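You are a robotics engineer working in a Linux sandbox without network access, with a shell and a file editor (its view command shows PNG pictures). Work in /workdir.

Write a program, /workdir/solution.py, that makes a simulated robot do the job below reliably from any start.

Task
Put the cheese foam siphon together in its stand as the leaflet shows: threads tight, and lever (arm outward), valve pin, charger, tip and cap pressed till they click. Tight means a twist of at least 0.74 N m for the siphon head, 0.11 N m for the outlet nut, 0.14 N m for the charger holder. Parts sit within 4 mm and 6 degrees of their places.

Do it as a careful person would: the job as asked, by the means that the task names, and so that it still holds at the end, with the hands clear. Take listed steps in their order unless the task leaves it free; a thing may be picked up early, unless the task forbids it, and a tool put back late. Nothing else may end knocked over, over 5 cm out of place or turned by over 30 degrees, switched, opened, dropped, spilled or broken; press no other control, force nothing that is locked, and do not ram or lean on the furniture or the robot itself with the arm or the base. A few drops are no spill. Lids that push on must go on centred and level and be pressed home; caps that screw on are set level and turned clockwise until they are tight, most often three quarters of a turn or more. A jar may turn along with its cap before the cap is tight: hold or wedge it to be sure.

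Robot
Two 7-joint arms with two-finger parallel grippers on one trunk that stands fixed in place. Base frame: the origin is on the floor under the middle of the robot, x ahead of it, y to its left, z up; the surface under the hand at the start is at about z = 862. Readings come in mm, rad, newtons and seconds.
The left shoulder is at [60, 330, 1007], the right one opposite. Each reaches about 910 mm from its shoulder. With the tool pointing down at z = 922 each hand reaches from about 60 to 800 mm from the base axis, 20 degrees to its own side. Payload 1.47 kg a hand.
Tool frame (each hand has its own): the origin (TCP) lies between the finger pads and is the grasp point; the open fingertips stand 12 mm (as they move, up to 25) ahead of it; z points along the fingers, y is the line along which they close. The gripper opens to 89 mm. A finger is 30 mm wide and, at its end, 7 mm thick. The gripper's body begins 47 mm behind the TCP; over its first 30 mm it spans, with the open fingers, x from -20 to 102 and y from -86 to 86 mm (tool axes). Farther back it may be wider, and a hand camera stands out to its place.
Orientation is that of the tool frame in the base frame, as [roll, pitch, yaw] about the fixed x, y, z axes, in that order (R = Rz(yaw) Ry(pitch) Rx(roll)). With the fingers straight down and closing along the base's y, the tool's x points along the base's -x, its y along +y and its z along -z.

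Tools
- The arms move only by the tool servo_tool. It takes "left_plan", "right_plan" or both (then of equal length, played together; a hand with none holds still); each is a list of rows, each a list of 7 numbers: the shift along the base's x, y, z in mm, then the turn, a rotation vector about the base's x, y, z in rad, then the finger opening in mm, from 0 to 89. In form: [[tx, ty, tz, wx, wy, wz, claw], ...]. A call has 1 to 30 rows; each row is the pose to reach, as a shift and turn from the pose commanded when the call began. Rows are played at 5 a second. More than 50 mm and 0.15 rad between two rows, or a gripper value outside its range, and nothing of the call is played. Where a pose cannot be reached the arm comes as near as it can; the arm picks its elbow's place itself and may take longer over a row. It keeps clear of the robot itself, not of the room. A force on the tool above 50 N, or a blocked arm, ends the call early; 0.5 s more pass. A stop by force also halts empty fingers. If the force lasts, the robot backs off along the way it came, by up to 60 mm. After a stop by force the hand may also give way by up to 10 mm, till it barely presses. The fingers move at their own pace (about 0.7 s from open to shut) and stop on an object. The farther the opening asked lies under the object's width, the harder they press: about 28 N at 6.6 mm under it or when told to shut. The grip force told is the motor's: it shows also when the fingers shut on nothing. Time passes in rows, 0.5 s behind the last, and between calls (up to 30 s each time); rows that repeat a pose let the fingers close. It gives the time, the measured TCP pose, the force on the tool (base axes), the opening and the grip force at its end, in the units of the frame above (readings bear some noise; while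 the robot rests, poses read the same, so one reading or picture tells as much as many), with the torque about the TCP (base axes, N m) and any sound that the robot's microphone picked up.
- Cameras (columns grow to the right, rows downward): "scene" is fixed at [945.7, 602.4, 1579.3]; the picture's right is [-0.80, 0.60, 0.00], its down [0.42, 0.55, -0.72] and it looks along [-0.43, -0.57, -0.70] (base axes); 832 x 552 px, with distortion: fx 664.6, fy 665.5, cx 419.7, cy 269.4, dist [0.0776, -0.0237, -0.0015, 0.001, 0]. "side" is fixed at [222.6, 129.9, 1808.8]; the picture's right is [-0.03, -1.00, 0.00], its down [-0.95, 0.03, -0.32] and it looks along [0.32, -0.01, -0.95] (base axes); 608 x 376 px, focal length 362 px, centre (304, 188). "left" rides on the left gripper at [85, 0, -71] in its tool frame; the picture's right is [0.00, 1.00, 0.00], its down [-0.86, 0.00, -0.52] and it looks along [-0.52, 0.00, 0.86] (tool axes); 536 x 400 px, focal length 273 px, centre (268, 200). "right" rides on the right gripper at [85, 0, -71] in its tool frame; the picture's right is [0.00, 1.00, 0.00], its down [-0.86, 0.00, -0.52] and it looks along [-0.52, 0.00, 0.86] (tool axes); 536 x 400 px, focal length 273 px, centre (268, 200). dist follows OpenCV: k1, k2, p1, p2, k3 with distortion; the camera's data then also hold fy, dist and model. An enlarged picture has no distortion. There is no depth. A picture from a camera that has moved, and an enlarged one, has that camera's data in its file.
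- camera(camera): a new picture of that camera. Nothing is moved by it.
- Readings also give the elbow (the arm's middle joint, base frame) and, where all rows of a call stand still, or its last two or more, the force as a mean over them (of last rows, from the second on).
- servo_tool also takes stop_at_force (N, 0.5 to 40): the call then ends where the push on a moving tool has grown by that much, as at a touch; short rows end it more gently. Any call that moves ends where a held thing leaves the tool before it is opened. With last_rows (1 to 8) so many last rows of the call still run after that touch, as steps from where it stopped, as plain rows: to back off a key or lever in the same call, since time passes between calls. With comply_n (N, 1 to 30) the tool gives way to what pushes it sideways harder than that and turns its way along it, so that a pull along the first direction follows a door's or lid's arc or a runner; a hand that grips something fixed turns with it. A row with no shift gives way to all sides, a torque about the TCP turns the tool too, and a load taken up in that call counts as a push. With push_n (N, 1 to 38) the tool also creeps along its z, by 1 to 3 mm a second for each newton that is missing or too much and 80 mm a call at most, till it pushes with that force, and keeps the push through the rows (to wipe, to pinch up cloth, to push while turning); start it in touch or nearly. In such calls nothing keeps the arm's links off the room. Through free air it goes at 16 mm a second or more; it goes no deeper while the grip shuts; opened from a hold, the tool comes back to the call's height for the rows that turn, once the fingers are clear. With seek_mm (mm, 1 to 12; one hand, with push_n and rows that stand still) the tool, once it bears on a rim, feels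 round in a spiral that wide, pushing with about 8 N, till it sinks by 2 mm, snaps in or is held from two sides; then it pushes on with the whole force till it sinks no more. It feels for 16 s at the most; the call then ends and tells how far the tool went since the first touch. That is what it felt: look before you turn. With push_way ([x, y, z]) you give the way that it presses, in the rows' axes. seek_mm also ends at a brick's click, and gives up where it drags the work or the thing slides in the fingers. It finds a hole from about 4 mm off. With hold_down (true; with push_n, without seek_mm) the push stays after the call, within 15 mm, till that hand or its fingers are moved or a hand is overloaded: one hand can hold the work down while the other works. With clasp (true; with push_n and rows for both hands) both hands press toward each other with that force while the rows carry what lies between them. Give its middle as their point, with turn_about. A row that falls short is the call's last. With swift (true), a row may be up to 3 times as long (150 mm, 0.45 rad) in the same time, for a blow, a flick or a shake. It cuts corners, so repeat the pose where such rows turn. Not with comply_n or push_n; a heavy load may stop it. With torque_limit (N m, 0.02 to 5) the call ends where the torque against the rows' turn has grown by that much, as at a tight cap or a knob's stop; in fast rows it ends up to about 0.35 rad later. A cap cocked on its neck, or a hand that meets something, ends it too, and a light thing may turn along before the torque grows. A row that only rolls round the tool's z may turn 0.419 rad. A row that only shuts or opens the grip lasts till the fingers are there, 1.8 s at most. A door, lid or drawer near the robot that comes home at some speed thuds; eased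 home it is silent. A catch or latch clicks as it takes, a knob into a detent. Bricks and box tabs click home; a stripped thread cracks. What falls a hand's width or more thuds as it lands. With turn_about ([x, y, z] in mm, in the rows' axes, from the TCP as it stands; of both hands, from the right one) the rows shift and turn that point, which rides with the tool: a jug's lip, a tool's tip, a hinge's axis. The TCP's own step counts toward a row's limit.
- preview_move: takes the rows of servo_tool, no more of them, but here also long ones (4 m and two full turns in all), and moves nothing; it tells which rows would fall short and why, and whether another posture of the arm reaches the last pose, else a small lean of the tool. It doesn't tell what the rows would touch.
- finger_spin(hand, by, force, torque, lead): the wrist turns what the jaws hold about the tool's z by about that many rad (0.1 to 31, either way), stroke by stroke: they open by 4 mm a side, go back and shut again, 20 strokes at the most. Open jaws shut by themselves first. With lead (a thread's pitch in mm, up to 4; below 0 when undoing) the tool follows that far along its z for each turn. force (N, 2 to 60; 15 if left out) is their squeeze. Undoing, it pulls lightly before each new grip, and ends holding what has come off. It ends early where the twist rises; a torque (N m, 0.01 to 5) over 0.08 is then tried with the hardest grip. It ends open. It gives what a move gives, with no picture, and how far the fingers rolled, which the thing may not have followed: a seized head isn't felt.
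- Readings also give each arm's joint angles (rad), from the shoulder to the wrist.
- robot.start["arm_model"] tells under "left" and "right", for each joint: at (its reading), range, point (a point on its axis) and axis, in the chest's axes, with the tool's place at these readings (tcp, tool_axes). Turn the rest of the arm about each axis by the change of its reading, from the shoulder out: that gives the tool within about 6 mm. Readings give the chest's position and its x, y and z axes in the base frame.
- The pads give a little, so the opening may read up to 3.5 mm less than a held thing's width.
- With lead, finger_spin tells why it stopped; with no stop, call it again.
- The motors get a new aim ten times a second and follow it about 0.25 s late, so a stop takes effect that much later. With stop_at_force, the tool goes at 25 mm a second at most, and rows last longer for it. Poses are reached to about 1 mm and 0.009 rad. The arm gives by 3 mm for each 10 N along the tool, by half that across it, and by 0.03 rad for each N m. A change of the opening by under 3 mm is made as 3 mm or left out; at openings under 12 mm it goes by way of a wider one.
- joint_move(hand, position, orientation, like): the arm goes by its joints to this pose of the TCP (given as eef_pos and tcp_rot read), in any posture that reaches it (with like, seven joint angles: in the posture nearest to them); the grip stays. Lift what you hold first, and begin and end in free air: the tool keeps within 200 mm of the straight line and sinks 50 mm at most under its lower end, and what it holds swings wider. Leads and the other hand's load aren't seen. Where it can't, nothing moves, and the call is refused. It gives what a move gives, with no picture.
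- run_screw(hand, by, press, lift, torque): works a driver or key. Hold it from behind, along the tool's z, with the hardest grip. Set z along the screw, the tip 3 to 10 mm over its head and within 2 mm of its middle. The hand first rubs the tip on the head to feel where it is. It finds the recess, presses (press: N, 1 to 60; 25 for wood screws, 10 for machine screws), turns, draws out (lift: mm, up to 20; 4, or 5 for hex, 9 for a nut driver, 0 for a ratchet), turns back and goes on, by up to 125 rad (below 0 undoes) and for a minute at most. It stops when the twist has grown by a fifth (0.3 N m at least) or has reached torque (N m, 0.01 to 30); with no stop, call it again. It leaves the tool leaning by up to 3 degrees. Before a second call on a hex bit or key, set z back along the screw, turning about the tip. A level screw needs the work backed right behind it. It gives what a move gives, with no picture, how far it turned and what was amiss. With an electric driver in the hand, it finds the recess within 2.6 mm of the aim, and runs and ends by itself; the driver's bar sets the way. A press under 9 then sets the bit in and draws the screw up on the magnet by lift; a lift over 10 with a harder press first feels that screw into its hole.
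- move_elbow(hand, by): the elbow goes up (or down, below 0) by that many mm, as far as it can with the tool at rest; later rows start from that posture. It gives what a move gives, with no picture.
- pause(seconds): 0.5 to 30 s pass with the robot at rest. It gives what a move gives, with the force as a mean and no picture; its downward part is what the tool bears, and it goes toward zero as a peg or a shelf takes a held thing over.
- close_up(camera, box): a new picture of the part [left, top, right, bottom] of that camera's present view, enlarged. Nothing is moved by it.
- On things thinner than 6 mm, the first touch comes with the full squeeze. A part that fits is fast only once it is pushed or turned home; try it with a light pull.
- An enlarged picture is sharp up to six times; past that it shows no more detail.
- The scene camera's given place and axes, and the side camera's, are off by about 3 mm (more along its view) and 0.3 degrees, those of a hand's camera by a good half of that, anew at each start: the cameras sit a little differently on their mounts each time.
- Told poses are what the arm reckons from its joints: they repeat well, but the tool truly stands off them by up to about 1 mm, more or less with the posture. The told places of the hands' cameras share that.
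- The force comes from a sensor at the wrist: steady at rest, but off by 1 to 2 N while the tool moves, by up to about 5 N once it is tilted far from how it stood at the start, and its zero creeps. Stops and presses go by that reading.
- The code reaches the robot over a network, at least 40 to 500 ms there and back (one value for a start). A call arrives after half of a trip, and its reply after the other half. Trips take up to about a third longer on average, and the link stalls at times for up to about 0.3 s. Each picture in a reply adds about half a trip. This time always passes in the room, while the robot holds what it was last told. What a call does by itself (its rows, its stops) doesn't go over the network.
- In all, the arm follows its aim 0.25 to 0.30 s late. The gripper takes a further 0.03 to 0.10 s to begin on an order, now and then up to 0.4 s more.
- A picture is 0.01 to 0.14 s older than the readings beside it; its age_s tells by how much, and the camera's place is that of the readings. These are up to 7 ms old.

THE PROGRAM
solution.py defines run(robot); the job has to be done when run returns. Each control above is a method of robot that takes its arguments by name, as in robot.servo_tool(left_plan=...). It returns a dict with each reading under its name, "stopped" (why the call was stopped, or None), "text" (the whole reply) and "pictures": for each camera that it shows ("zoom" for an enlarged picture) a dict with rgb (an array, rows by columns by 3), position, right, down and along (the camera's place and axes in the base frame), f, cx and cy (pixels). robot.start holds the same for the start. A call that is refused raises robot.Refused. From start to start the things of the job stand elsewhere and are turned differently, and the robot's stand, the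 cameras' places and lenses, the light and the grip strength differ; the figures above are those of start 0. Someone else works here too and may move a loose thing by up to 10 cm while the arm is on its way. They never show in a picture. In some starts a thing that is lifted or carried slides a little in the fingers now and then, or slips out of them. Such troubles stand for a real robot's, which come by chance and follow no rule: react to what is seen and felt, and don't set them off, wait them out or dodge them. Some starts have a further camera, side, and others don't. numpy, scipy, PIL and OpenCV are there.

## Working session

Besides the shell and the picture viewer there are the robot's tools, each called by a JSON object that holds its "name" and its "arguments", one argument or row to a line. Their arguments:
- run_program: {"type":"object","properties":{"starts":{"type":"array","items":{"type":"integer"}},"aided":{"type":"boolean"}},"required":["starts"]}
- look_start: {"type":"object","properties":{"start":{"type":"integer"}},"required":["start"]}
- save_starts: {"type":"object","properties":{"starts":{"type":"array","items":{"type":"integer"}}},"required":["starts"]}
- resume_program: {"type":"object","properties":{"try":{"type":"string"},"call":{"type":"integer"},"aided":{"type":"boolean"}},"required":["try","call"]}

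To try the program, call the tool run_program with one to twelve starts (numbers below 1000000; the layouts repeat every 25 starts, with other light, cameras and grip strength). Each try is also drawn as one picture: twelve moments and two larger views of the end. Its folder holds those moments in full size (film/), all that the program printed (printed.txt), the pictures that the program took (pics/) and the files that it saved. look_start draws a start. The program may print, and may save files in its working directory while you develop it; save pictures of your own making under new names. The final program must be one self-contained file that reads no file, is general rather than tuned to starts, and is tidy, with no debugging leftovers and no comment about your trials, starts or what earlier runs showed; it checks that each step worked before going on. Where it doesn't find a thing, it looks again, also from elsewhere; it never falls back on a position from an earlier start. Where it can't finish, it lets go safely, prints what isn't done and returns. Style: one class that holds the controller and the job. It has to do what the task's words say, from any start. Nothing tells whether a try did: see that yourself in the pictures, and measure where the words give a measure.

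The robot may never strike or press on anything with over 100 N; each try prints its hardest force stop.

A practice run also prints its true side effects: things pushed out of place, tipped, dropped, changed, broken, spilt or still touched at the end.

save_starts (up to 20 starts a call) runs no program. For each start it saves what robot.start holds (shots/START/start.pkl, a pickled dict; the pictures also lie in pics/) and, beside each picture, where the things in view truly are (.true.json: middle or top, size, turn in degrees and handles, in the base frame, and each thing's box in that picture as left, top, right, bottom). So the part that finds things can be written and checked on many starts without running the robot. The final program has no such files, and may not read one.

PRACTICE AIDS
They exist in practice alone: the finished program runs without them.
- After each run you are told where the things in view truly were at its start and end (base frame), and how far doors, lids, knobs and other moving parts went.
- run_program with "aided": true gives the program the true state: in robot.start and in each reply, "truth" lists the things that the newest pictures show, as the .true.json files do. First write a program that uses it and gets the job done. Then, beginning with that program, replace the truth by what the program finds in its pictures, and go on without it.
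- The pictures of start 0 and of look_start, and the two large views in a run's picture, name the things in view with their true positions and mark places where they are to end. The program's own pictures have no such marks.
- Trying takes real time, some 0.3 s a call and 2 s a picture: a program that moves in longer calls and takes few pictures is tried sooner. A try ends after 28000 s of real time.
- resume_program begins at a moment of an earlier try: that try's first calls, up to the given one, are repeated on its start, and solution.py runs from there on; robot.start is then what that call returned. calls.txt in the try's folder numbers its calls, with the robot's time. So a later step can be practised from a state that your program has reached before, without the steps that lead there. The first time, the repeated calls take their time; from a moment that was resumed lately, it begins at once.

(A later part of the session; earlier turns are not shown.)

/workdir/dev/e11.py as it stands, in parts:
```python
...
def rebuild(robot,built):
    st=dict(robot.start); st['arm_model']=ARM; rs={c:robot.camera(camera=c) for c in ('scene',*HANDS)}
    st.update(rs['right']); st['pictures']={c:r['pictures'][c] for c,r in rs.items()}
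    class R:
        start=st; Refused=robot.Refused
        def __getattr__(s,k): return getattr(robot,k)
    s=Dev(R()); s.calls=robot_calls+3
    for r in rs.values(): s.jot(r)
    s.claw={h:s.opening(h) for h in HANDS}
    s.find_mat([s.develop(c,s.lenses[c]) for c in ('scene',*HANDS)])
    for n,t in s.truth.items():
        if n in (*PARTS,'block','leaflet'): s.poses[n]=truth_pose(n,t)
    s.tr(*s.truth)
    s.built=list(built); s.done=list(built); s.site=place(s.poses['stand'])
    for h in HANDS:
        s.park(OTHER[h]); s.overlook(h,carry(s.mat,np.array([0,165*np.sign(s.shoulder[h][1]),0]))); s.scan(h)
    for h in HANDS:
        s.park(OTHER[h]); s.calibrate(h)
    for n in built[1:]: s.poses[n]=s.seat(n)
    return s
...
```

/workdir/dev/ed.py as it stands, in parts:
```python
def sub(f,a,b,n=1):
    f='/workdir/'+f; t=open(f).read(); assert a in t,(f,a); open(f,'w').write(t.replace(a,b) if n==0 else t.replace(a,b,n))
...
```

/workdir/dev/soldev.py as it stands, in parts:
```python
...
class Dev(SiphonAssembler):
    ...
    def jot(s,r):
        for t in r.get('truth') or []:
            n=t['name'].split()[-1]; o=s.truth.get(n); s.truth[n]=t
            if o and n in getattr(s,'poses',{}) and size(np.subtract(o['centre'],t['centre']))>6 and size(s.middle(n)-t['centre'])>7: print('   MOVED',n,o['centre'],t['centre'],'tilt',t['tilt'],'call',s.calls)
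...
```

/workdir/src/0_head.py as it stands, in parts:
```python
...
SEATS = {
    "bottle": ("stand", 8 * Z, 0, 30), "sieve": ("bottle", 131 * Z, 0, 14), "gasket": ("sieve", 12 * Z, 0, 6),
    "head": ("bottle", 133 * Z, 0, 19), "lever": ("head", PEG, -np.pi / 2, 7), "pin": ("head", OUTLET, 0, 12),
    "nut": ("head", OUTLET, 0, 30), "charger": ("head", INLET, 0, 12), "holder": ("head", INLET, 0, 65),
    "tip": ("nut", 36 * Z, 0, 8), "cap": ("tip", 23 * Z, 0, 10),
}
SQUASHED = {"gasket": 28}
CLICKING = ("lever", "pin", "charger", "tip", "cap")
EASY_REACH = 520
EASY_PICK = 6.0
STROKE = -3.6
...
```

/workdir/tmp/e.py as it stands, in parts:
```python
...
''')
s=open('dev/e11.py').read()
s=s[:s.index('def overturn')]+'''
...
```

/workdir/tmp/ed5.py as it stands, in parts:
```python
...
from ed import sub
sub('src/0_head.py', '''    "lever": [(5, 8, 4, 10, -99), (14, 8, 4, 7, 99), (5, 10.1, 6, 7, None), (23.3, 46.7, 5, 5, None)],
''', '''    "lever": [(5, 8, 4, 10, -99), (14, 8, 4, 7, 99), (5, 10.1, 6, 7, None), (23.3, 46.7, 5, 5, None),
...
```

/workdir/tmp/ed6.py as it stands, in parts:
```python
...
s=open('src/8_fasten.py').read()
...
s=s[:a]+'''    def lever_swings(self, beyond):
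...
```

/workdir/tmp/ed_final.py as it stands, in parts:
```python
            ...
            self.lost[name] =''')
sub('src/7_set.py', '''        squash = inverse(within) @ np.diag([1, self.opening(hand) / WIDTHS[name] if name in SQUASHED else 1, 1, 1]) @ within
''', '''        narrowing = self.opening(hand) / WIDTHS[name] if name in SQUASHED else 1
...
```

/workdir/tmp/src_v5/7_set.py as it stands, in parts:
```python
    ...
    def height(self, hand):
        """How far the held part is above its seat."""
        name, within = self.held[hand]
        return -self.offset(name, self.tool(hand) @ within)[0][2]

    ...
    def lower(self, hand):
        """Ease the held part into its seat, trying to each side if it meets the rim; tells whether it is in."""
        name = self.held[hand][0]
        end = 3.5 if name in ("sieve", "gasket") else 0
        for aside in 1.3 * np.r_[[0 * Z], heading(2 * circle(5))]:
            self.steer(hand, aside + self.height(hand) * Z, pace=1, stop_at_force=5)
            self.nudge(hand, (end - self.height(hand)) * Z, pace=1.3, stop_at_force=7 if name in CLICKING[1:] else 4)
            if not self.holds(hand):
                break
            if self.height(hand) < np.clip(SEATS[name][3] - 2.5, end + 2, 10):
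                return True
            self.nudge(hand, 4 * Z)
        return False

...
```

```bash
cd /workdir; cat dev/ed.py; python3 - <<'E'
import sys; sys.path.insert(0,'dev')
from ed import sub
sub('src/7_set.py','''        end = 3.5 if name in ("sieve", "gasket") else 0
''','''        end, inside = LEFT_AT.get(name, (0, min(SEATS[name][3] - 2.5, 10)))
''')
sub('src/7_set.py','''            if self.height(hand) < np.clip(SEATS[name][3] - 2.5, end + 2, 10):''','''            if self.height(hand) < inside:''')
sub('src/0_head.py','''SQUASHED = {"gasket": 28}
''','''SQUASHED = {"gasket": 28}
# Parts that are let go over their seat: (the height aimed at, the height from which they drop in).
LEFT_AT = {"sieve": (3.5, 10), "gasket": (3.5, 6.3)}
''')
sub('dev/e11.py','''    for r in rs.values(): s.jot(r)
''','''    for r in rs.values(): s.jot(r); print('truth',len(r.get('truth') or []),'start',len(robot.start.get('truth') or []))
''')
E
grep -n "gasket" runs/040_start230/printed.txt | head; dev/mk e11
```

```text
def sub(f,a,b,n=1):
    f='/workdir/'+f; t=open(f).read(); assert a in t,(f,a); open(f,'w').write(t.replace(a,b) if n==0 else t.replace(a,b,n))
def cut(f,start,end,new):
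    f='/workdir/'+f; t=open(f).read(); i=t.index(start); j=t.index(end,i+1) if end else len(t); open(f,'w').write(t[:i]+new+t[j:])
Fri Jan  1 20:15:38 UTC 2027
```

{"name": "resume_program", "arguments": {
  "try": "041_start239",
  "call": 185,
  "aided": true
}}

```text
start 239: the program ran to its end; ended at 581 s after 146 calls; force stops 0; side effects: none; picture: runs/048_start239/film.png
truly, at the start (base frame, mm): siphon stand middle [575.0, 4.0, 881.0], turned 158.0 degrees; siphon bottle middle [708.0, 97.0, 934.0], turned 14.0 degrees; neck sieve middle [475.0, 110.0, 871.0], turned 63.0 degrees; head gasket middle [685.0, 216.0, 867.0], turned 152.0 degrees; siphon head middle [789.0, 159.0, 884.0], turned 62.0 degrees; siphon lever middle [455.0, -190.0, 870.0], turned 143.0 degrees; brass valve pin middle [540.0, 201.0, 866.0], turned 4.0 degrees; outlet nut middle [378.0, -38.0, 873.0], turned -112.0 degrees; gas charger middle [467.0, -103.0, 871.0], turned 166.0 degrees; charger holder middle [484.0, -300.0, 875.0], turned 36.0 degrees; foam tip middle [385.0, 60.0, 871.0], turned 162.0 degrees; tip cap middle [610.0, -113.0, 871.0], turned -54.0 degrees; small drying block middle [484.0, -208.0, 878.0], turned -134.0 degrees
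truly, at the end (base frame, mm): siphon stand middle [481.0, -25.0, 881.0], turned 158.0 degrees; siphon bottle middle [481.0, -26.0, 942.0], turned 42.0 degrees; neck sieve middle [481.0, -26.0, 1010.0], turned 47.0 degrees; head gasket middle [480.0, -26.0, 1018.0], turned -62.0 degrees; siphon head middle [789.0, 159.0, 884.0], turned 62.0 degrees; siphon lever middle [455.0, -190.0, 870.0], turned 143.0 degrees; brass valve pin middle [540.0, 201.0, 866.0], turned 4.0 degrees; outlet nut middle [378.0, -38.0, 873.0], turned -112.0 degrees; gas charger middle [467.0, -103.0, 871.0], turned 166.0 degrees; charger holder middle [484.0, -300.0, 875.0], turned 36.0 degrees; foam tip middle [385.0, 60.0, 871.0], turned 162.0 degrees; tip cap middle [610.0, -113.0, 871.0], turned -54.0 degrees; small drying block middle [484.0, -208.0, 878.0], turned -134.0 degrees
, 871.0] yaw -54.0 tilt 0 [862.0, 880.0]
real 169 s, in calls 151 s, cpu 18 s, pictures 23, 307 MB
```

```bash
cd /workdir; cut -c1-220 runs/048_start239/printed.txt | grep -v '^ *$' | sed -n '1,400p' | grep -n -v '^      truth \(stand\|bottle\|sieve\|head\|lever\|pin\|nut\|charger\|holder\|tip\|cap\|block\|leaflet\)' | cut -c1-200 | tail -130
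```

```text
47:#226 t415 park<rebuild l jm [517. 314. 968.] q [-0.6  0.2  0.6  1.8  0.1  1.4 -1.3] 
48:#227 t418 park<rebuild l jm [ 367.  498. 1157.] q [-0.5 -0.4 -0.   1.9  0.   1.7  0. ] 
49:#228 t420 calibrate<rebuild r jm [ 470. -294. 1065.] q [-0.1 -0.5 -0.   2.4  0.6  0.9 -0.8] 
50:#229 t422 calibrate<rebuild r jm [ 459. -111.  969.] q [ 0.3 -0.3  0.   2.5  1.1  0.8 -1.5] 
51:   seen stand v10 worth 0.85 score 0.56 shown 0.59 [482.7 -23.3 877.9] err [ 1.7  1.7 -3.1] tilt 0/0
52:#231 t424 calibrate<rebuild r jm [ 533. -114. 1053.] q [ 0.2  0.2 -0.1  1.8  0.8  1.4 -2. ] 
53:#232 t426 calibrate<rebuild r jm [548. -85. 970.] q [ 0.1  0.6  0.1  1.3  0.6  1.7 -2.5] 
54:   seen stand v11 worth 0.79 score 0.54 shown 0.58 [481.1 -22.  878.9] err [ 0.1  3.  -2.1] tilt 0/0
55:#234 t429 calibrate<rebuild r jm [ 540.  -74. 1045.] q [ 0.2  0.5  0.1  1.2  0.5  1.8 -1.5] 
56:#235 t431 calibrate<rebuild r jm [ 522.  -65. 1121.] q [ 0.3  0.4  0.   1.1  0.5  1.9 -0.4] 
57:#236 t433 calibrate<rebuild r jm [ 518.  -53. 1062.] q [ 0.4  0.3 -0.   1.4  0.4  1.6  0.5] 
58:#237 t435 calibrate<rebuild r jm [ 497.  -53. 1002.] q [ 0.5  0.1 -0.1  1.8  0.3  1.2  1.4] 
59:   seen stand v12 worth 0.77 score 0.51 shown 0.70 [480.2 -23.8 879.6] err [-0.8  1.2 -1.4] tilt 0/0
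60:#239 t437 calibrate<rebuild r jm [ 487.  -21. 1130.] q [0.6 0.3 0.  1.1 0.  1.8 0.3] 
61:#240 t440 calibrate<rebuild r jm [ 482.    9. 1002.] q [ 0.7  0.4  0.   1.4 -0.2  1.5 -0.8] 
62:   seen stand v13 worth 0.69 score 0.46 shown 0.76 [483.1 -23.9 879.4] err [ 2.1  1.1 -1.6] tilt 0/0
63:  > calibrate right None FAILED [ 0.51 -1.16 -1.82]
64:#242 t441 park<examine r jm [ 482.    9. 1071.] q [ 0.7  0.4  0.   1.2 -0.2  1.7 -0.8] 
65:#243 t443 park<examine r jm [ 508. -293. 1134.] q [ 0.2  0.  -0.1  1.5 -0.1  1.7 -0.4] 
66:#244 t445 park<examine r jm [ 367. -498. 1157.] q [-0.5 -0.4 -0.   1.9 -0.   1.7  0. ] 
67:#245 t447 overlook<examine l jm [661. 282. 998.] q [ 0.   0.2  0.   1.9  0.4  0.7 -0.7] 
68:   seen gasket v14 worth 1.10 score 0.79 shown 1.00 [697.4 266.4 863.2] err [ 1.4  2.4 -3.8] tilt 6/180
69:  > examine gasket True  
70:  > plan_pick gasket (np.float64(1.8155695373652112), 'left', np.int64(4111), 16)  
71:#247 t451 set_jaws<pick l 0,0,0 r0.00 c59 -> 661.1,282.5,997.3 F -0.7,-0.9,-0.4 M 0.12,-0.13,0.08 w58.9 g0 (2s)
72:#248 t453 pick<overturn l jm [697. 266. 944.] q [ 0.1  0.6 -0.   1.2  0.   1.3 -0.8] 
73:#249 t455 close_in<pick l -0.4,-0.2,-29.4 r0.00 c59 stop=6 -> 696.7,265.9,914.3 F 0.1,-0.9,-0.9 M 0.14,0.03,0.01 w58.9 g0 (1s)
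74:#250 t457 close_in<pick l 0.6,0,-22.7 r0.00 c59 stop=6 -> 697.2,265.6,890.8 F 0.5,-0.8,-0.8 M 0.12,0.07,0.02 w58.9 g0 (1s)
75:#251 t458 close_in<pick l 0.1,0.3,-2.2 r0.00 c59 stop=6 -> 697.4,265.6,889.2 F 0.4,-0.7,-1 M 0.12,0.05,0.01 w58.9 g0 (1s)
76:#252 t459 close_in<pick l 0,0,0 r0.00 c28 -> 697.8,265,892 F -1.4,-2.5,3 M 0.15,0,0.03 w28.1 g0 (1s)
77:#253 t461 pick<overturn l 0,0,60 r0.00 c28 -> 697.4,266.3,949.1 F 0.5,-0.8,-1.1 M 0.13,0.08,0 w28.1 g0 (1s)
78:The gasket has slipped from the fingers.
79:#254 t462 holds<pick l 0,0,0 r0.00 c36 -> 697.4,266.3,949.1 F 0.2,-0.9,-1.2 M 0.14,0.02,0 w35.9 g0 (0s)
80:#255 t464 holds<pick l 0.1,0,45 r0.00 c36 -> 697.7,266,994.3 F 0.6,-1.1,-1 M 0.16,0.1,0.01 w35.9 g0 (1s)
81:  > pick gasket False FAILED 
82:#256 t465 park<overturn l jm [ 558.  431. 1111.] q [-0.2  0.1 -0.   1.5  0.   1.5 -0.4] 
83:#257 t467 park<overturn l jm [ 367.  498. 1157.] q [-0.5 -0.4 -0.   1.9 -0.   1.7  0. ] 
84:      truth gasket [697.0, 265.0, 867.0] yaw -175.0 tilt 180 [862.0, 872.0]
85:=========== overturned
86:===== gasket call 258 real 66
87:#259 t468 set_jaws<overlook l 0,0,0 r0.00 c89 -> 367.2,497.8,1156.5 F 0.2,-1,-1.1 M 0.15,0.04,0.01 w88.9 g0 (1s)
88:#260 t470 overlook<examine l jm [662. 285. 998.] q [ 0.   0.2  0.   1.9  0.3  0.7 -0.7] 
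89:   seen gasket v15 worth 0.92 score 0.66 shown 1.00 [698.4 267.1 863. ] err [ 1.4  2.1 -4. ] tilt 0/180
90:  > examine gasket True  
91:  > plan_pick gasket (np.float64(0.4615346766456448), 'left', np.int64(4111), 16)  
92:#262 t472 set_jaws<pick l 0,0,0 r0.00 c59 -> 662,285.6,997.7 F -0.5,-0.6,-0.7 M 0.07,-0.1,0.05 w58.9 g0 (1s)
93:#263 t474 pick<fetch l jm [698. 267. 944.] q [ 0.1  0.6 -0.   1.2  0.   1.3 -0.8] 
94:   seen gasket v16 worth 0.86 score 0.62 shown 1.00 [698.6 266.6 862.3] err [ 1.6  1.6 -4.7] tilt 0/180
95:  > pick gasket False FAILED 
96:  > plan_pick gasket (inf, None, None, None)  
97:~~~~~ gasket call 264 real 71
98:  > plan_pick gasket (np.float64(2.64104792705504), 'left', np.int64(17075), 16)  
99:#265 t476 pick<relay l jm [698. 267. 941.] q [ 0.1  0.6 -0.   1.2  0.   1.3 -0.8] 
100:   seen gasket v17 worth 0.82 score 0.59 shown 1.00 [698.4 266.6 868.5] err [1.4 1.6 1.5] tilt 180/180
101:#267 t479 close_in<pick l 0.2,0.5,-30.3 r0.01 c59 stop=6 -> 698.3,267.4,910.9 F 0.1,-1.2,-0.7 M 0.19,0.02,0.02 w58.9 g0 (1s)
102:#268 t481 close_in<pick l -0.4,-0.2,-21.6 r0.01 c59 stop=6 -> 698,267.5,889 F 0,-0.8,-1.1 M 0.12,0.01,0.01 w58.9 g0 (1s)
103:#269 t482 close_in<pick l -0.1,-0.3,-2.7 r0.00 c59 stop=6 -> 697.9,267.5,886.9 F -0.2,-1.2,-1 M 0.19,-0.02,0.01 w58.9 g0 (1s)
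104:#270 t484 close_in<pick l 0,0,0 r0.00 c32 -> 698,267.1,888 F 0.2,-1,1.4 M 0.21,-0.08,0 w32.8 g2 (1s)
105:#271 t485 pick<relay l 0,0,60 r0.00 c32 -> 697.5,266.8,946.4 F 0.1,-1.1,-1.2 M 0.18,0.02,0.01 w32.4 g2 (2s)
106:  > pick gasket True  
107:#272 t488 set_jaws<turn_over r 0,0,0 r0.00 c63 -> 366.7,-497.8,1157.1 F -0.4,-0.7,0.6 M 0.11,-0.05,0 w62.8 g0 (2s)
108:#273 t490 turn_over<relay l jm [645. 145. 987.] q [ 0.   0.6  0.   1.2  0.8  1.6 -1.4] 
109:#274 t492 turn_over<relay l jm [684. 100. 992.] q [-0.   0.8  0.   1.4  1.5  1.6 -2.2] 
110:#275 t495 turn_over<relay r jm [ 578. -238. 1083.] q [-0.2  0.2  0.1  1.6  0.8  1.5 -0.3] 
111:#276 t497 turn_over<relay r jm [684.   0. 992.] q [ 0.1  0.8  0.   1.4  1.6  1.4 -0.6] 
112:#277 t499 close_in<turn_over r 0.8,30.2,-0.5 r0.00 c63 stop=6 -> 684.8,30.8,992.2 F 0,3,0.8 M -0.09,0.02,-0.01 w62.8 g0 (1s)
113:#278 t501 close_in<turn_over r -0.8,21.5,-0.5 r0.00 c63 stop=6 -> 683.3,52.2,990.8 F 0.1,2.9,0.5 M -0.06,0.02,0 w62.8 g0 (1s)
114:#279 t502 close_in<turn_over r 0.7,3.1,0.9 r0.00 c63 stop=6 -> 684.8,54.9,992.5 F -0.4,2.8,0.9 M -0.12,0.02,-0.07 w62.8 g0 (1s)
115:#280 t504 close_in<turn_over r 0,0,0 r0.00 c32 -> 684.8,54.8,992.3 F -0.2,2.1,0.8 M -0.1,0.01,-0.07 w33.9 g4 (1s)
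116:#281 t505 let_go<turn_over l 0,0,0 r0.00 c54 -> 683.8,100,991.9 F -3.2,-1.5,-2.1 M -0.36,-0.1,0.46 w53.4 g0 (1s)
117:#282 t507 let_go<turn_over l -0.2,45,-0.2 r0.00 c54 -> 683.4,145.1,991.7 F -3.1,-1.5,-2.5 M -0.42,-0.1,0.45 w53.4 g0 (1s)
118:#283 t508 turn_over<relay r 0,0,0 r0.00 c28 -> 684.8,54.9,992.3 F -0.3,2.5,0.8 M -0.1,0.02,-0.06 w27.7 g5 (1s) stopped in row 1 (right hand): the held thing left the tool; the commanded pose is no
119:  > turn_over gasket right  
120:#284 t510 park<put_down l jm [ 553.  304. 1072.] q [-0.3  0.2 -0.   1.6  0.8  1.7 -1.1] 
121:#285 t512 park<put_down l jm [ 367.  498. 1157.] q [-0.5 -0.4  0.   1.9  0.   1.7 -0. ] 
122:#286 t516 put_down<relay r jm [ 514.  -49. 1115.] q [ 0.3  0.3 -0.1  1.3  0.7  1.8 -0.6] 
123:#287 t518 put_down<relay r jm [ 373. -185. 1102.] q [ 0.8 -0.5 -0.3  2.1 -0.1  1.5 -1. ] 
124:#288 t519 put_down<relay r jm [267. -75. 941.] q [ 0.9 -0.5  0.   2.6  0.   1.  -0.7] 
125:#289 t522 put_down<relay r 0.7,0.2,-41.6 r0.00 c28 stop=4 -> 267.5,-74.9,899.3 F -0.3,0,0.4 M 0,-0.04,0 w27.7 g4 (3s)
126:#290 t524 put_down<relay r -0.6,-0.2,-11.1 r0.00 c28 stop=3 -> 267.5,-74.9,892.4 F -0.3,-0.2,0.1 M 0.03,-0.05,0 w27.7 g4 (2s) stopped in row 8 (right hand): touch
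127:#291 t525 let_go<put_down r 0,0,0 r0.00 c54 -> 267.6,-74.8,892.4 F -0.3,0,0.2 M 0,-0.05,0 w53.8 g0 (1s)
128:#292 t527 let_go<put_down r -0.1,0,45 r0.00 c54 -> 267,-75.2,937.7 F -0.1,0,0.3 M 0.01,-0.02,0 w53.8 g0 (1s)
129:  > put_down gasket True  
130:      truth gasket [267.0, -76.0, 867.0] yaw -53.0 tilt 0 [862.0, 872.0]
131:  > relay gasket True  
132:  > plan_pick gasket (np.float64(0.42091628952292665), 'right', np.int64(4124), 16)  
133:#294 t529 set_jaws<pick r 0,0,0 r0.00 c59 -> 267.1,-75.2,937.4 F -0.4,-0.1,0.4 M 0.02,-0.06,0 w59.3 g0 (1s)
134:#295 t530 pick<fetch r jm [267. -76. 944.] q [ 0.9 -0.5  0.   2.6  0.   1.1 -0.7] 
135:   seen gasket v18 worth 1.25 score 0.90 shown 1.00 [268.3 -74.1 867.5] err [1.3 1.9 0.5] tilt 0/0
136:#297 t532 close_in<pick r 0.4,1.5,-30.1 r0.00 c59 stop=6 -> 267.6,-74.7,913.2 F -0.4,-0.3,0.4 M 0.06,-0.06,0 w59.3 g0 (2s)
137:#298 t534 close_in<pick r 0.7,0.3,-21.6 r0.00 c59 stop=6 -> 268.8,-74.7,891.9 F 0,0,0.4 M 0.01,0.01,0 w59.3 g0 (1s)
138:#299 t535 close_in<pick r -0.5,0.3,-3.3 r0.00 c59 stop=6 -> 267.4,-74,888.4 F -0.3,-0.2,0 M 0.03,-0.04,0 w59.3 g0 (1s)
139:#300 t536 close_in<pick r 0,0,0 r0.00 c28 -> 267.5,-73.8,888.6 F -0.2,-0.1,0 M 0.02,-0.04,0 w27.7 g4 (1s)
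140:#301 t538 pick<fetch r 0,0,60 r0.00 c28 -> 267.4,-73.8,948.6 F -0.5,-0.5,0.2 M 0.08,-0.07,0 w27.7 g4 (2s)
141:  > pick gasket True  
142:  > fetch gasket right  
143:#302 t540 line_up<set_in r jm [ 450. -111. 1060.] q [ 0.7 -0.1 -0.2  1.9 -0.   1.4 -1. ] 
144:#303 t542 line_up<set_in r jm [ 481.  -23. 1085.] q [ 0.6  0.1  0.   1.5 -0.   1.5 -0.8] 
145:#304 t544 steer<line_up r 0.4,-0.5,-28.1 r0.00 c28 stop=5 -> 481,-23.6,1057.8 F -0.3,-0.1,0.3 M 0.02,-0.05,-0.01 w27.7 g4 (2s)
146:#306 t546 set_jaws<observe l 0,0,0 r0.00 c89 -> 367.3,497.9,1156.8 F 0.2,-1.3,-1.2 M 0.2,0.03,0.01 w88.9 g0 (1s)
147:#307 t548 observe<gather l jm [ 494.  289. 1073.] q [-0.3  0.2  0.1  1.6  0.5  1.8 -0.7] 
148:#308 t550 observe<gather l jm [ 524.   74. 1011.] q [ 0.   0.7  0.   1.3  1.1  2.  -1.5] 
149:#310 t552 observe<gather l jm [ 530.  123. 1035.] q [-0.1  0.4 -0.   1.8  1.3  1.9 -2. ] 
150:#311 t555 observe<gather l jm [462.  76. 991.] q [ 0.   0.   0.   2.5  1.7  1.4 -2.5] 
151:   measure gasket [19, 20, 21] score 0.43 part moved [ 0.01 -0.35  0.32] [ 0.   -0.01 -0.02] siphon moved [ 0.17 -0.63  0.85] [-0.] offset [  0.26   0.23 -17.69] [-0.    0.01  0.  ] err [0.3 1.5 0
152:#313 t557 steer<line_up r 0.1,0.3,-8.7 r0.01 c28 stop=5 -> 481.5,-23.7,1049 F -0.4,-0.2,0.1 M 0.04,-0.06,0 w27.7 g4 (2s)
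153:  > line_up gasket True  
154:#314 t558 steer<lower r -0.3,0.6,0 r0.00 c28 stop=5 -> 480.8,-21.6,1048.9 F -0.1,-0.4,0.2 M 0.07,-0.03,0 w27.7 g4 (1s)
155:#315 t560 lower<set_in r 0,0,-5.5 r0.00 c28 stop=4 -> 481.4,-22.7,1044.4 F -0.2,-0.6,2.3 M 0.03,-0.04,0.01 w27.7 g4 (2s)
156:  > lower gasket True  
157:      truth gasket [481.0, -25.0, 1023.0] yaw -62.0 tilt 1 [1017.0, 1028.0]
158:#317 t561 let_go<set_in r 0,0,0 r0.00 c54 -> 481.3,-22.7,1043.2 F -0.1,-0.2,0.1 M 0.04,-0.01,0 w53.8 g0 (2s)
159:#318 t563 let_go<set_in r 0.6,0.1,45 r0.00 c54 -> 481.5,-22.8,1087.1 F -0.1,-0.4,0.4 M 0.07,-0.01,0 w53.8 g0 (1s)
160:  > set_in gasket True  
161:#319 t565 park<sits r jm [ 497. -301. 1133.] q [ 0.1 -0.1 -0.   1.7 -0.   1.6 -0.4] 
162:#320 t568 park<sits r jm [ 367. -498. 1157.] q [-0.5 -0.4 -0.   1.9 -0.   1.6  0. ] 
163:#321 t569 observe<gather l jm [449. 155. 996.] q [-0.1 -0.  -0.1  2.5  1.5  1.5 -2.5] 
164:#322 t571 observe<gather l jm [423.  94. 976.] q [ 0.2 -0.1 -0.1  2.3  0.9  1.2 -2.5] 
165:#323 t572 observe<gather l jm [ 464.   15. 1090.] q [ 0.6 -0.2  0.   2.1  0.3  0.8 -2.4] 
166:#325 t575 observe<gather l jm [ 534.   69. 1034.] q [ 0.1  0.4 -0.   1.5  0.9  1.7 -2.1] 
167:   measure gasket [22, 23] score 0.55 part moved [-0.62  0.07  0.46] [ 0.01 -0.    0.  ] siphon moved [-0.   -0.75 -0.02] [0.] offset [ 0.63 -0.86 -0.48] [-0.01  0.    0.  ] err [1.  1.8 1.1] tilt
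168:  > sits gasket True  
169:      truth gasket [480.0, -26.0, 1018.0] yaw -62.0 tilt 0 [1013.0, 1023.0]
170:  > install gasket True  
171:      truth gasket [480.0, -26.0, 1018.0] yaw -62.0 tilt 0 [1013.0, 1023.0]
172:#329 t578 park<withdraw l jm [ 500.  301. 1093.] q [-0.1  0.  -0.1  1.7  0.5  1.7 -1.1] 
173:#330 t580 park<withdraw l jm [ 367.  498. 1157.] q [-0.5 -0.4 -0.   1.9 -0.   1.7  0. ] 
174:['stand', 'bottle', 'sieve', 'gasket']
178:      truth gasket [480.0, -26.0, 1018.0] yaw -62.0 tilt 0 [1013.0, 1023.0]
187:real 169 s, in calls 151 s, cpu 18 s, pictures 23, 307 MB
```

View /workdir/runs/048_start239/film.png

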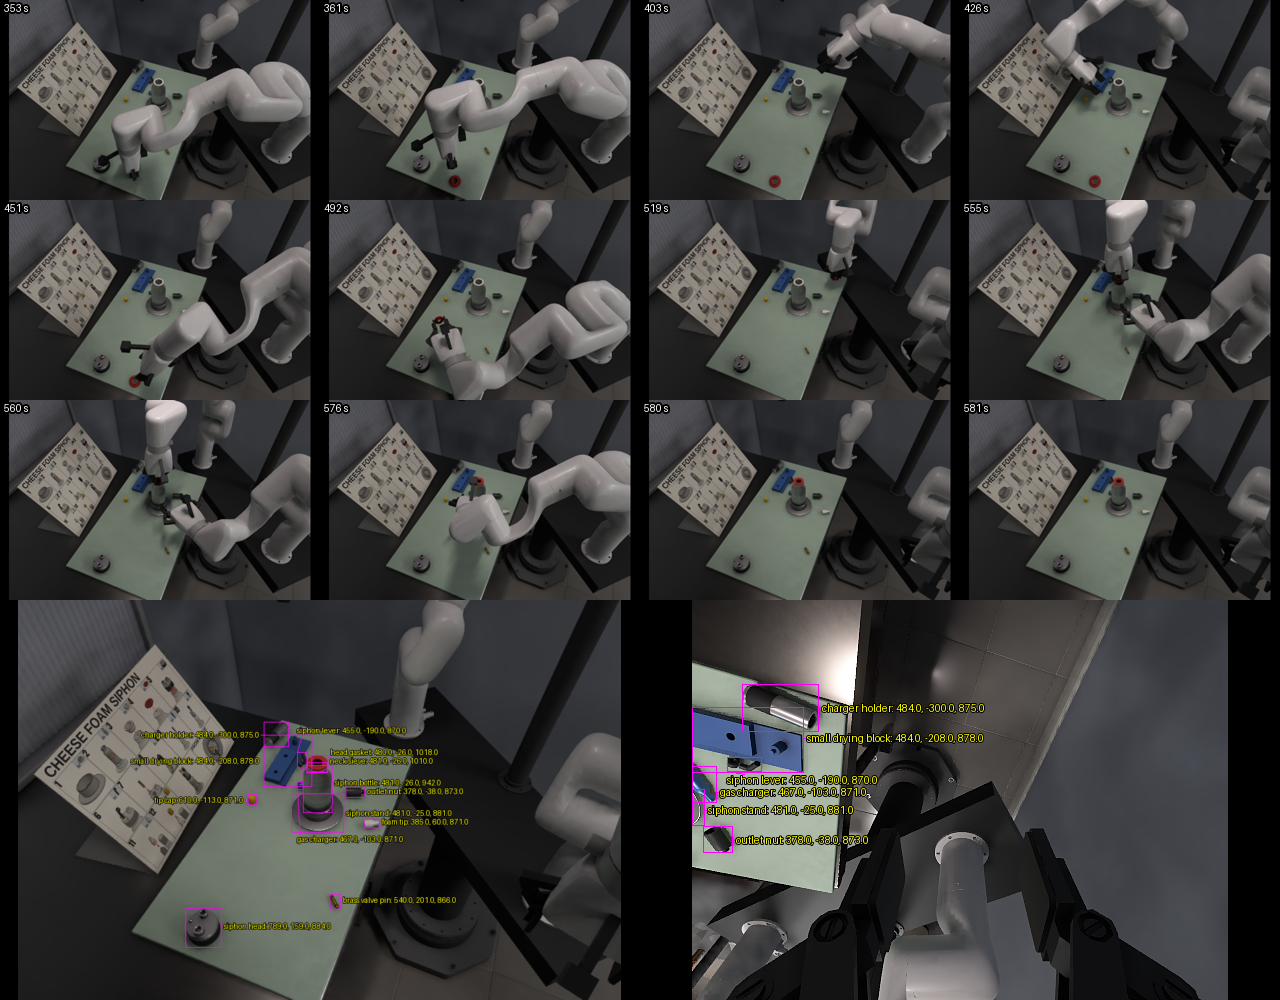

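```bash
cd /workdir; grep -n "'pick'" dev/*.py | grep -v "^dev/sol"; cat dev/auditall; dev/mk; awk 'length>120{print FILENAME": "FNR": "length}' solution.py; python3 -m pyflakes solution.py 2>&1 | head; python3 - <<'E'
import re,ast
t=open('/workdir/solution.py').read()
tree=ast.parse(t)
names=[n.name for n in ast.walk(tree) if isinstance(n,(ast.FunctionDef,))]+[x.id for n in tree.body if isinstance(n,ast.Assign) for tt in n.targets for x in ast.walk(tt) if isinstance(x,ast.Name)]
for n in names:
    if len(re.findall(r'\b'+n+r'\b',t))<2: print('unused',n)
E
```

```text
dev/dry.py:27:            if f.f_code.co_name=='pick' and w in(0,28): w=SQUASHED.get(f.f_locals['name'],f.f_locals['width']); g=28
dev/dry.py:69:        if m=='pick' and a[0]=='stand': s.out.append(str(s.site[:2].round()))
#!/bin/bash
cd /workdir; cat src/*.py dev/hook.py > dev/soldev.py; export OMP_NUM_THREADS=1 OPENBLAS_NUM_THREADS=1
echo "$@" | xargs -n1 -P2 python3 dev/audit.py > tmp/audit.txt 2>&1
sed 's/| [a-z]* [lr][0-4]\.[0-9]\/[-0-9]* /./g' tmp/audit.txt | cut -c1-520
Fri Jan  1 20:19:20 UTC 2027
python3.13: No module named pyflakes
unused __init__
```

```bash
cd /workdir; cat src/2_plan.py
```

```text
    # ------------------------------------------------------------------ postures, clearance and paths

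    def links(self, hand, joints):
        """The tool's pose and the places of elbow and wrist at these joint angles."""
        q = np.moveaxis(joints * JOINT_SIGNS[hand], -1, 0)
        elbow = shift(self.shoulder[hand]) @ turn(Z, q[0]) @ turn(Y, q[1]) @ turn(Z, q[2]) @ shift(UPPER_ARM)
        wrist = elbow @ turn(Y, q[3]) @ shift(FOREARM)
        return wrist @ turn(Z, q[4]) @ turn(Y, q[5]) @ shift(WRIST) @ turn(Z, q[6] + np.pi), place(elbow), place(wrist)

    def posture(self, hand, tools, swing, flip):
        """Joint angles for the tool poses with the elbow swung so far, and their strain (inf: out of reach)."""
        upper, fore = size(UPPER_ARM), size(FOREARM)
        kinks = np.arctan2(UPPER_ARM[0], UPPER_ARM[2]), np.arctan2(-FOREARM[0], FOREARM[2])
        z = axis(tools)
        back = place(tools) - WRIST[2] * z - self.shoulder[hand]
        x6 = flip * unit(np.cross(np.cross(back - upper * Z, z), z))
        for _ in range(9):
            wrist = back - WRIST[0] * x6
            span, out = size(wrist)[..., None], unit(wrist)
            along = np.clip((upper ** 2 - fore ** 2 + span ** 2) / (2 * span), -upper, upper)
            up = unit(Z - out * out[..., 2:])
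            bend = np.cos(swing) * up + np.sin(swing) * np.cross(out, up)
            elbow = along * out + np.sqrt(upper ** 2 - along ** 2) * bend
            y4, lower = np.cross(bend, out), unit(wrist - elbow)
            z4 = np.cos(kinks[1]) * lower + np.sin(kinks[1]) * np.cross(y4, lower)
            y6 = flip * unit(np.cross(z4, z))
            unsettled = size(np.cross(y6, z) - x6)
            x6 = unit(0.3 * x6 + np.cross(y6, z))
        x4 = np.cross(y4, z4)
        q4 = sum(kinks) + np.arccos(np.clip(dot(unit(elbow), lower), -1, 1))
        x3 = np.cos(q4)[..., None] * x4 + np.sin(q4)[..., None] * z4
        z3 = np.cross(x3, y4)
        side = np.where(x3[..., 2] > 0, -1, 1)
        q = np.stack([bearing(side[..., None] * z3), side * np.arccos(np.clip(z3[..., 2], -1, 1)),
                      np.arctan2(side * y4[..., 2], -side * x3[..., 2]), q4,
                      np.arctan2(-dot(y6, x4), dot(y6, y4)), np.arctan2(dot(np.cross(z4, z), y6), dot(z4, z)),
                      np.arctan2(-dot(axis(tools, 0), y6), -dot(axis(tools, 0), x6))], -1) * JOINT_SIGNS[hand]
        spare = np.minimum(q - self.limits[hand][:, 0], self.limits[hand][:, 1] - q).min(-1)
        span = span[..., 0]
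        strain = (0.5 * swing ** 2 + 4 * np.maximum(0.5 - spare, 0) + 4 * np.maximum(0.6 - abs(q[..., 5]), 0)
                  + np.maximum(span - 600, 0) / 25 + np.maximum(280 - span, 0) / 50
                  + 2 * np.maximum(q[..., 5] - 2.3, 0) + (q[..., 5] < 0) + 5 * np.maximum(-q[..., 5] - 0.7, 0)
                  + np.maximum(160 - size(wrist[..., :2]), 0) / 50
                  + np.maximum(-np.sign(self.shoulder[hand][1]) * wrist[..., 1] - wrist[..., 0] - 30, 0) / 80)
        good = (unsettled < 0.02) & (spare > 0.12) & (span < 638) & (span > 210) & (abs(q[..., 5]) > 0.25)
        return q, np.where(good & (q[..., 5] < 2.7) & (elbow[..., 2] > 40), strain, np.inf)

    def balls(self, name):
        """Balls (x, y, z, radius) that fill a thing out, in its own frame."""
        if ("balls", name) not in self.cache:
            found = []
            for profile, local in self.pieces(name):
                for (r0, z0, _), (r1, z1, _) in zip(PROFILES[profile], PROFILES[profile][1:]):
                    if z1 <= z0:
                        continue
                    ball = min(r0, r1, (z1 - z0) / 2 + 0.5, 14)
                    for share in np.linspace(0, 1, 1 + int((z1 - z0) / max(ball, 3))):
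                        height = z0 + ball - 0.5 + share * (z1 - z0 - 2 * ball + 1)
                        ring = np.interp(height, (z0, z1), (r0, r1)) - ball
                        points = ring * heading(circle(1 + int(2 * np.pi * ring / max(ball, 8)))) + height * Z
                        found += [(*p, ball) for p in carry(local, points)]
            for low, high, _ in BOXES.get(name, []):
                step, ball = (16, 12) if name == "leaflet" else (7, 2)
                spans = [np.linspace(a + ball, b - ball, 1 + int((b - a) / step)) for a, b in zip(low, high)]
                found += [(*p, ball) for p in itertools.product(*spans)]
            self.cache["balls", name] = np.array(found)
        return self.cache["balls", name]

    def balls_at(self, name, pose):
        balls = self.balls(name)
        return np.c_[carry(pose, balls[:, :3]), balls[:, 3]]

    def arm_balls(self, hand, joints):
        """The tool's pose, and the middles and radii of balls round wrist, forearm and upper arm."""
        tool, elbow, wrist = self.links(hand, joints)
        middles = [place(tool) - 190 * axis(tool), place(tool) - 245 * axis(tool)]
        middles += [wrist + share * (elbow - wrist) for share in (0, 0.2, 0.4, 0.6, 0.8, 1)]
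        middles += [(elbow + self.shoulder[hand]) / 2]
        return tool, np.stack(middles, -2), np.array([50, 60, 80, 75, 75, 80, 85, 85, 80])

    def obstacles(self, hand, ignore=()):
        """Balls round all that this hand has to keep clear of."""
        found = [self.balls_at(name, pose) for name, pose in {**self.lost, **self.poses}.items() if name not in ignore]
        found.append([(*(self.shoulder[h] - drop * Z), 75) for h in HANDS for drop in (0, 70, 140)])
        other = OTHER[hand]
        if other not in ignore:
            tool, middles, radii = self.arm_balls(other, self.joints(other))
            points = np.concatenate([np.column_stack(grid(*np.linspace(*box, 3).T))
                                     for box in hand_boxes(self.opening(other))])
            points = carry(tool, np.r_[points, points * (1, -1, 1)])
            found += [np.c_[middles, radii], np.c_[points, np.full(len(points), 4)],
                      [(*carry(tool, -115 * Z), 55)]]
            if self.held[other]:
                found.append(self.balls_at(self.held[other][0], tool @ self.held[other][1]))
        return np.concatenate(found)

    def floor(self, points):
        """The height of mat or table under the points."""
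        return np.where(self.mat_margin(points) > -2, MAT_Z, TABLE_Z)

    def block_top(self, points, margin):
        """The height of the drying block under those points that lie so far inside its steps' edges, else 0."""
        heights = np.zeros(points.shape[:-1])
        for low, high, _ in BOXES["block"] * ("block" in self.poses):
            local = carry(inverse(self.poses["block"]), points)
            heights[np.minimum(local - low, high - local)[..., :2].min(-1) > margin] = MAT_Z + high[2]
        return heights

    def mat_margin(self, points):
        """How far inside the mat's edge the points lie."""
        return (MAT_HALF - abs((points - place(self.mat)) @ self.mat[:3, :2])).min(-1)

    def hand_clearance(self, tools, opening, obstacles, load=None):
        """The room between the hand, with its load, and the obstacles or the table, up to 40 mm."""
        boxes = hand_boxes(opening)
        if load:
            balls = self.balls_at(*load)
            balls[:, 1] = abs(balls[:, 1])
            low, high = (balls[:, :3] - balls[:, 3:]).min(0), (balls[:, :3] + balls[:, 3:]).max(0)
            boxes = np.r_[boxes, [[low, high]]]
        corners = carry(tools, np.r_[box_corners(boxes), box_corners(boxes) * (1, -1, 1)])
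        fingertips = np.arange(corners.shape[1]) % (8 * len(boxes)) < 16
        room = np.minimum((corners[..., 2] - self.floor(corners) + 9 * fingertips).min(-1) - 1, 40)
        low, high = corners.min((0, 1)), corners.max((0, 1))
        obstacles = obstacles[box_distance(obstacles[:, :3], np.array([[low, high]]))[:, 0] < obstacles[:, 3] + 40]
        local = carry(inverse(tools), obstacles[:, :3])
        local[..., 1] = abs(local[..., 1])
        outside = np.maximum(boxes[:, 0].min(0) - local, local - boxes[:, 1].max(0)).max(-1)
        which, ball = np.nonzero(outside < obstacles[:, 3] + 40)
        np.minimum.at(room, which, box_distance(local[which, ball], boxes).min(1) - obstacles[ball, 3])
        return room

    def arm_clearance(self, hand, joints, obstacles):
        """The room between the arm's links and the obstacles or the table."""
        _, middles, radii = self.arm_balls(hand, joints)
        middles, radii = middles[:, :-1], radii[:-1]
        coarse = obstacles[(obstacles[:, 3] > 20) | (np.arange(len(obstacles)) % 5 == 0)]
        gaps = np.column_stack([np.minimum((cdist(points, coarse[:, :3]) - coarse[:, 3]).min(1), points[:, 2] - MAT_Z)
                                for points in middles.swapaxes(0, 1)])
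        return (gaps - radii).min(-1)

    def rank(self, hand, routes, costs=0.0, opening=None, ignore=(), room=8.0, load=None, grasp=None, keep=100):
        """Rate routes (short runs of tool poses); returns (cost, index, first joint angles), best first.

        With grasp, a thing and some widths, the fingers also need room to close so far at the route's last poses.
        """
        routes = routes[:, None] if routes.ndim == 3 else routes
        opening = self.opening(hand) if opening is None else opening
        solved = [self.posture(hand, routes, swing, flip) for swing in (0, -0.35, 0.35, -0.7, 0.7) for flip in (1, -1)]
        joints, strain = (np.stack(column, 1) for column in zip(*solved))
        cost = strain.max(-1) + np.reshape(costs, (-1, 1)) + 0.12 * size(joints[:, :, 0] - self.joints(hand))
        cost[abs(np.diff(joints[..., 3:], axis=2)).max((2, 3), initial=0) > 1.3] = np.inf
        order = np.argsort(cost.min(1))[:np.isfinite(cost.min(1)).sum()]
        obstacles = self.obstacles(hand, ignore)
        ranked = []
        for first in range(0, len(order), keep):
            batch = order[first:first + keep]
            if ranked and cost[batch[0]].min() > min(ranked)[0]:
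                break
            gaps = np.min([self.hand_clearance(tools, opening, obstacles, load)
                           for tools in routes[batch].swapaxes(0, 1)], 0)
            if grasp:
                beside = self.obstacles(hand, (*ignore, grasp[0]))
                for pose, width in enumerate(grasp[1:], 1 - len(grasp)):
                    gaps = np.minimum(gaps, self.hand_clearance(routes[batch, pose], width, beside))
            route, style = np.nonzero(np.isfinite(cost[batch]) & (gaps > room)[:, None])
            if len(route):
                chosen = joints[batch[route], style]
                arm = self.arm_clearance(hand, chosen.reshape(-1, 7), obstacles).reshape(len(route), -1).min(1)
                total = (cost[batch[route], style] + 1.5 * np.exp((room - gaps[route]) / (3 + abs(room)))
                         + np.exp(-np.maximum(arm, 0) / 15))
                ranked += [(c, i, tuple(q)) for c, i, q, gap in zip(total, batch[route], chosen[:, 0], arm) if gap > 3]
        return sorted(ranked)

    def foresee(self, hand, routes, ignore=(), **options):
        """Rate routes as they will be once the other hand is out of the way."""
        return self.rank(hand, routes, ignore=(*ignore, OTHER[hand]), **options)

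    def effort(self, hand, routes, **options):
        return min(self.foresee(hand, routes, **options), default=[np.inf])[0]

    def clearance(self, hand, joints, obstacles):
        """The room round hand, load and arm at each set of joint angles."""
        tools = self.links(hand, joints)[0]
        return np.minimum(self.hand_clearance(tools, self.opening(hand), obstacles, self.held[hand]),
                          self.arm_clearance(hand, joints, obstacles) + 12)

    def leg_cost(self, hand, start, end, obstacles):
        """The cost of a straight move of the joints, higher for a load near the mat's edge; inf if it is not clear."""
        path = np.linspace(start, end, 4 + int(abs(end - start).sum() / 0.09))
        points = place(self.links(hand, path)[0])
        gaps = self.clearance(hand, path, obstacles)
        needed = np.minimum(np.minimum(gaps[0] - 2 + 0.15 * size(points - points[0]),
                                       gaps[-1] - 2 + 0.15 * size(points - points[-1])), 22)
        if (gaps < needed).any() or points[:, 0].min() < min(150, *points[[0, -1], 0]) - 1:
            return np.inf
        margins = self.mat_margin(points)
        risk = np.mean(np.maximum(100 - margins, 0) ** 2) / 1200 if self.held[hand] else 0
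        return 0.6 + abs(end - start).max() + risk * (0.3 + abs(end - start).max()) + max(-margins.min(), 0) / 1000

    def detours(self, hand, start, goal, extra):
        """Joint angles that a way from start to goal may pass through: the obvious ones and so many random ones."""
        nodes, random = [], np.random.default_rng(extra)
        for joints in (start, goal, (start + goal) / 2):
            tool = self.links(hand, joints)[0]
            inward = unit((self.shoulder[hand] - place(tool)) * (1, 1, 0))
            high = max(MAT_Z + 320 - tool[2, 3], 110) * Z
            steps = [70 * Z, -80 * axis(tool), high / 2 + 40 * Z, high, high + 120 * inward, 50 * Z + 130 * inward]
            if self.held[hand]:
                ahead = (20 - carry(inverse(self.mat), place(tool))[0]) * axis(self.mat, 0)
                steps += [ahead + 30 * Z, ahead + high / 2 + 40 * Z]
            steps += list(random.normal(40 * Z, 80, (extra // 4, 3)))
            nodes += [self.follow(hand, joints, step) for step in steps]
        for one, two in random.choice(nodes, (extra, 2)):
            mixed = one + random.random(7) * (two - one) + random.normal(0, 0.3, 7)
            nodes.append(np.clip(mixed, *(self.limits[hand] + JOINT_SPARE).T))
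        return nodes

    def find_path(self, hand, goal, extra):
        """Joint angles to pass through on a clear way to the goal's, or None."""
        nodes = [self.joints(hand), goal] + self.detours(hand, self.joints(hand), goal, extra)
        obstacles = self.obstacles(hand)
        gaps = self.clearance(hand, np.array(nodes), obstacles)
        nodes = [node for i, node in enumerate(nodes) if i < 2 or gaps[i] > 18 and abs(node[5]) > 0.25]
        queue, settled = [(0.0, 0.0, True, [0])], set()
        while queue:
            _, cost, checked, path = heapq.heappop(queue)
            if path[-1] in settled:
                continue
            here = nodes[path[-1]]
            if not checked:
                cost += self.leg_cost(hand, nodes[path[-2]], here, obstacles)
                if np.isfinite(cost):
                    heapq.heappush(queue, (cost + abs(nodes[1] - here).max(), cost, True, path))
                continue
            if path[-1] == 1:
                return [nodes[i] for i in path[1:]]
            settled.add(path[-1])
            for i, node in enumerate(nodes):
                guess = cost + 0.6 + abs(node - here).max() + abs(nodes[1] - node).max()
                heapq.heappush(queue, (guess, cost, False, path + [i]))
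        return None

    def follow(self, hand, joints, step):
        """Joint angles near to the given ones that shift the tool by about this step."""
        goal = shift(step) @ self.links(hand, joints)[0]
        low, high = (self.limits[hand] + JOINT_SPARE).T
        for _ in range(8):
            tools = self.links(hand, joints + np.r_[np.zeros((1, 7)), 1e-4 * np.eye(7)])[0]
            misses = np.c_[(place(goal) - place(tools)) / 150,
                           Rotation.from_matrix(goal[:3, :3] @ tools[:, :3, :3].swapaxes(1, 2)).as_rotvec()]
            slopes = (misses[0] - misses[1:]) / 1e-4
            change = slopes @ np.linalg.solve(slopes.T @ slopes + 0.03 * np.eye(6), misses[0])
            joints = np.clip(joints + change / max(1, abs(change).max() / 0.3), low, high)
        return joints

    def swing(self, hand, joints):
        """Move the joints to these angles, in parts where the way is long or bent; tells whether they got there."""
        path = np.linspace(self.joints(hand), joints, 13)
        tools = self.links(hand, path)[0]
        points = place(tools)
        between = max(path[[6, 5, 7, 4, 8]], key=lambda angles: min(abs(angles[5]), 0.3))
        length = max(size(points - np.linspace(points[0], points[-1], len(path))).max() / 45,
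                     abs(joints - path[0]).max() / 1.4)
        if length > (1 if abs(between[5]) > 0.25 else 3) or points[:, 2].min() < points[[0, -1], 2].min() - 35:
            return self.swing(hand, between) and self.swing(hand, joints)
        try:
            reply = self.command("joint_move", hand=hand, position=points[-1].tolist(), like=joints.tolist(),
                                 orientation=angles(tools[-1]))
        except self.robot.Refused:
            if abs(joints - path[0]).max() > 0.8:
                return False
            reply = self.slide(hand, tools[-1], pace=10, stop_at_force=8)
        self.aimed[hand] = place(self.tool(hand))
        return (not reply["stopped"] and size(place(self.tool(hand)) - points[-1]) < 10
                and abs(self.joints(hand) - joints)[3:].max() < 0.6)

    def reach(self, hand, routes, costs=0.0, **options):
        """Go on a clear way to the first pose of the best route that can be reached; returns its index, or None."""
        ranked, loaded = self.rank(hand, routes, costs, **options), bool(self.held[hand])
        for choice, extra in ((0, 0), (2, 0), (0, 40), (6, 0), (1, 44), (15, 48), (40, 52), (90, 56), (0, 100)):
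            path = choice < len(ranked) and self.find_path(hand, np.array(ranked[choice][2]), extra)
            if not path:
                continue
            arrived = all(self.swing(hand, joints) for joints in path)
            if self.holds(hand) != loaded:
                break
            if size(self.force(hand)) > 16:
                self.nudge(hand, 30 * unit(self.force(hand)), pace=10)
                break
            if arrived:
                return ranked[choice][1]
        return None

    def park(self, hand, insist=True):
        """Take the hand out to its own side, clear of the work; if need be, the other hand makes way for it."""
        side = np.sign(self.shoulder[hand][1])
        angle, radius, lean = grid(side * np.array([0.2, 0.5, 0.8]), (300, 350), (0, 0.5))
        spots = self.shoulder[hand] + radius[:, None] * heading(angle) + 150 * Z
        if size(spots - place(self.tool(hand))).min() < 20:
            return
        tools = shift(spots) @ turn(Z, angle) @ turn(Y, -lean) @ turn(X, np.pi)
        if self.reach(hand, tools, abs(angle - 0.5 * side), load=self.held[hand]) is None and insist:
            self.park(OTHER[hand], False)
            self.park(hand, False)

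    def set_jaws(self, hand, opening):
        """Bring the empty fingers to this opening, where nothing is in their way; tells whether they got there."""
        before, tools, obstacles = self.opening(hand), self.tool(hand)[None], self.obstacles(hand)
        if self.claw[hand] == opening and abs(before - opening) < 2:
            return True
        gaps = [self.hand_clearance(tools, step, obstacles)[0] for step in np.linspace(before, opening, 9)]
        for crowded in (min(gaps) < min(gaps[0] - 1, 8), True):
            if crowded:
                self.park(hand)
            self.nudge(hand, claw=opening)
            if self.opening(hand) < opening + 5:
                return True
            self.nudge(hand, claw=before)
        return False

    def bring(self, routes, opening, **options):
        """Bring the hand that suits them better to the best of the routes; returns the hand and what reach returns."""
        hand = min(HANDS, key=lambda hand: self.effort(hand, routes, opening=opening, **options))
        self.park(OTHER[hand])
        return hand, self.reach(hand, routes, **options) if self.set_jaws(hand, opening) else None
```

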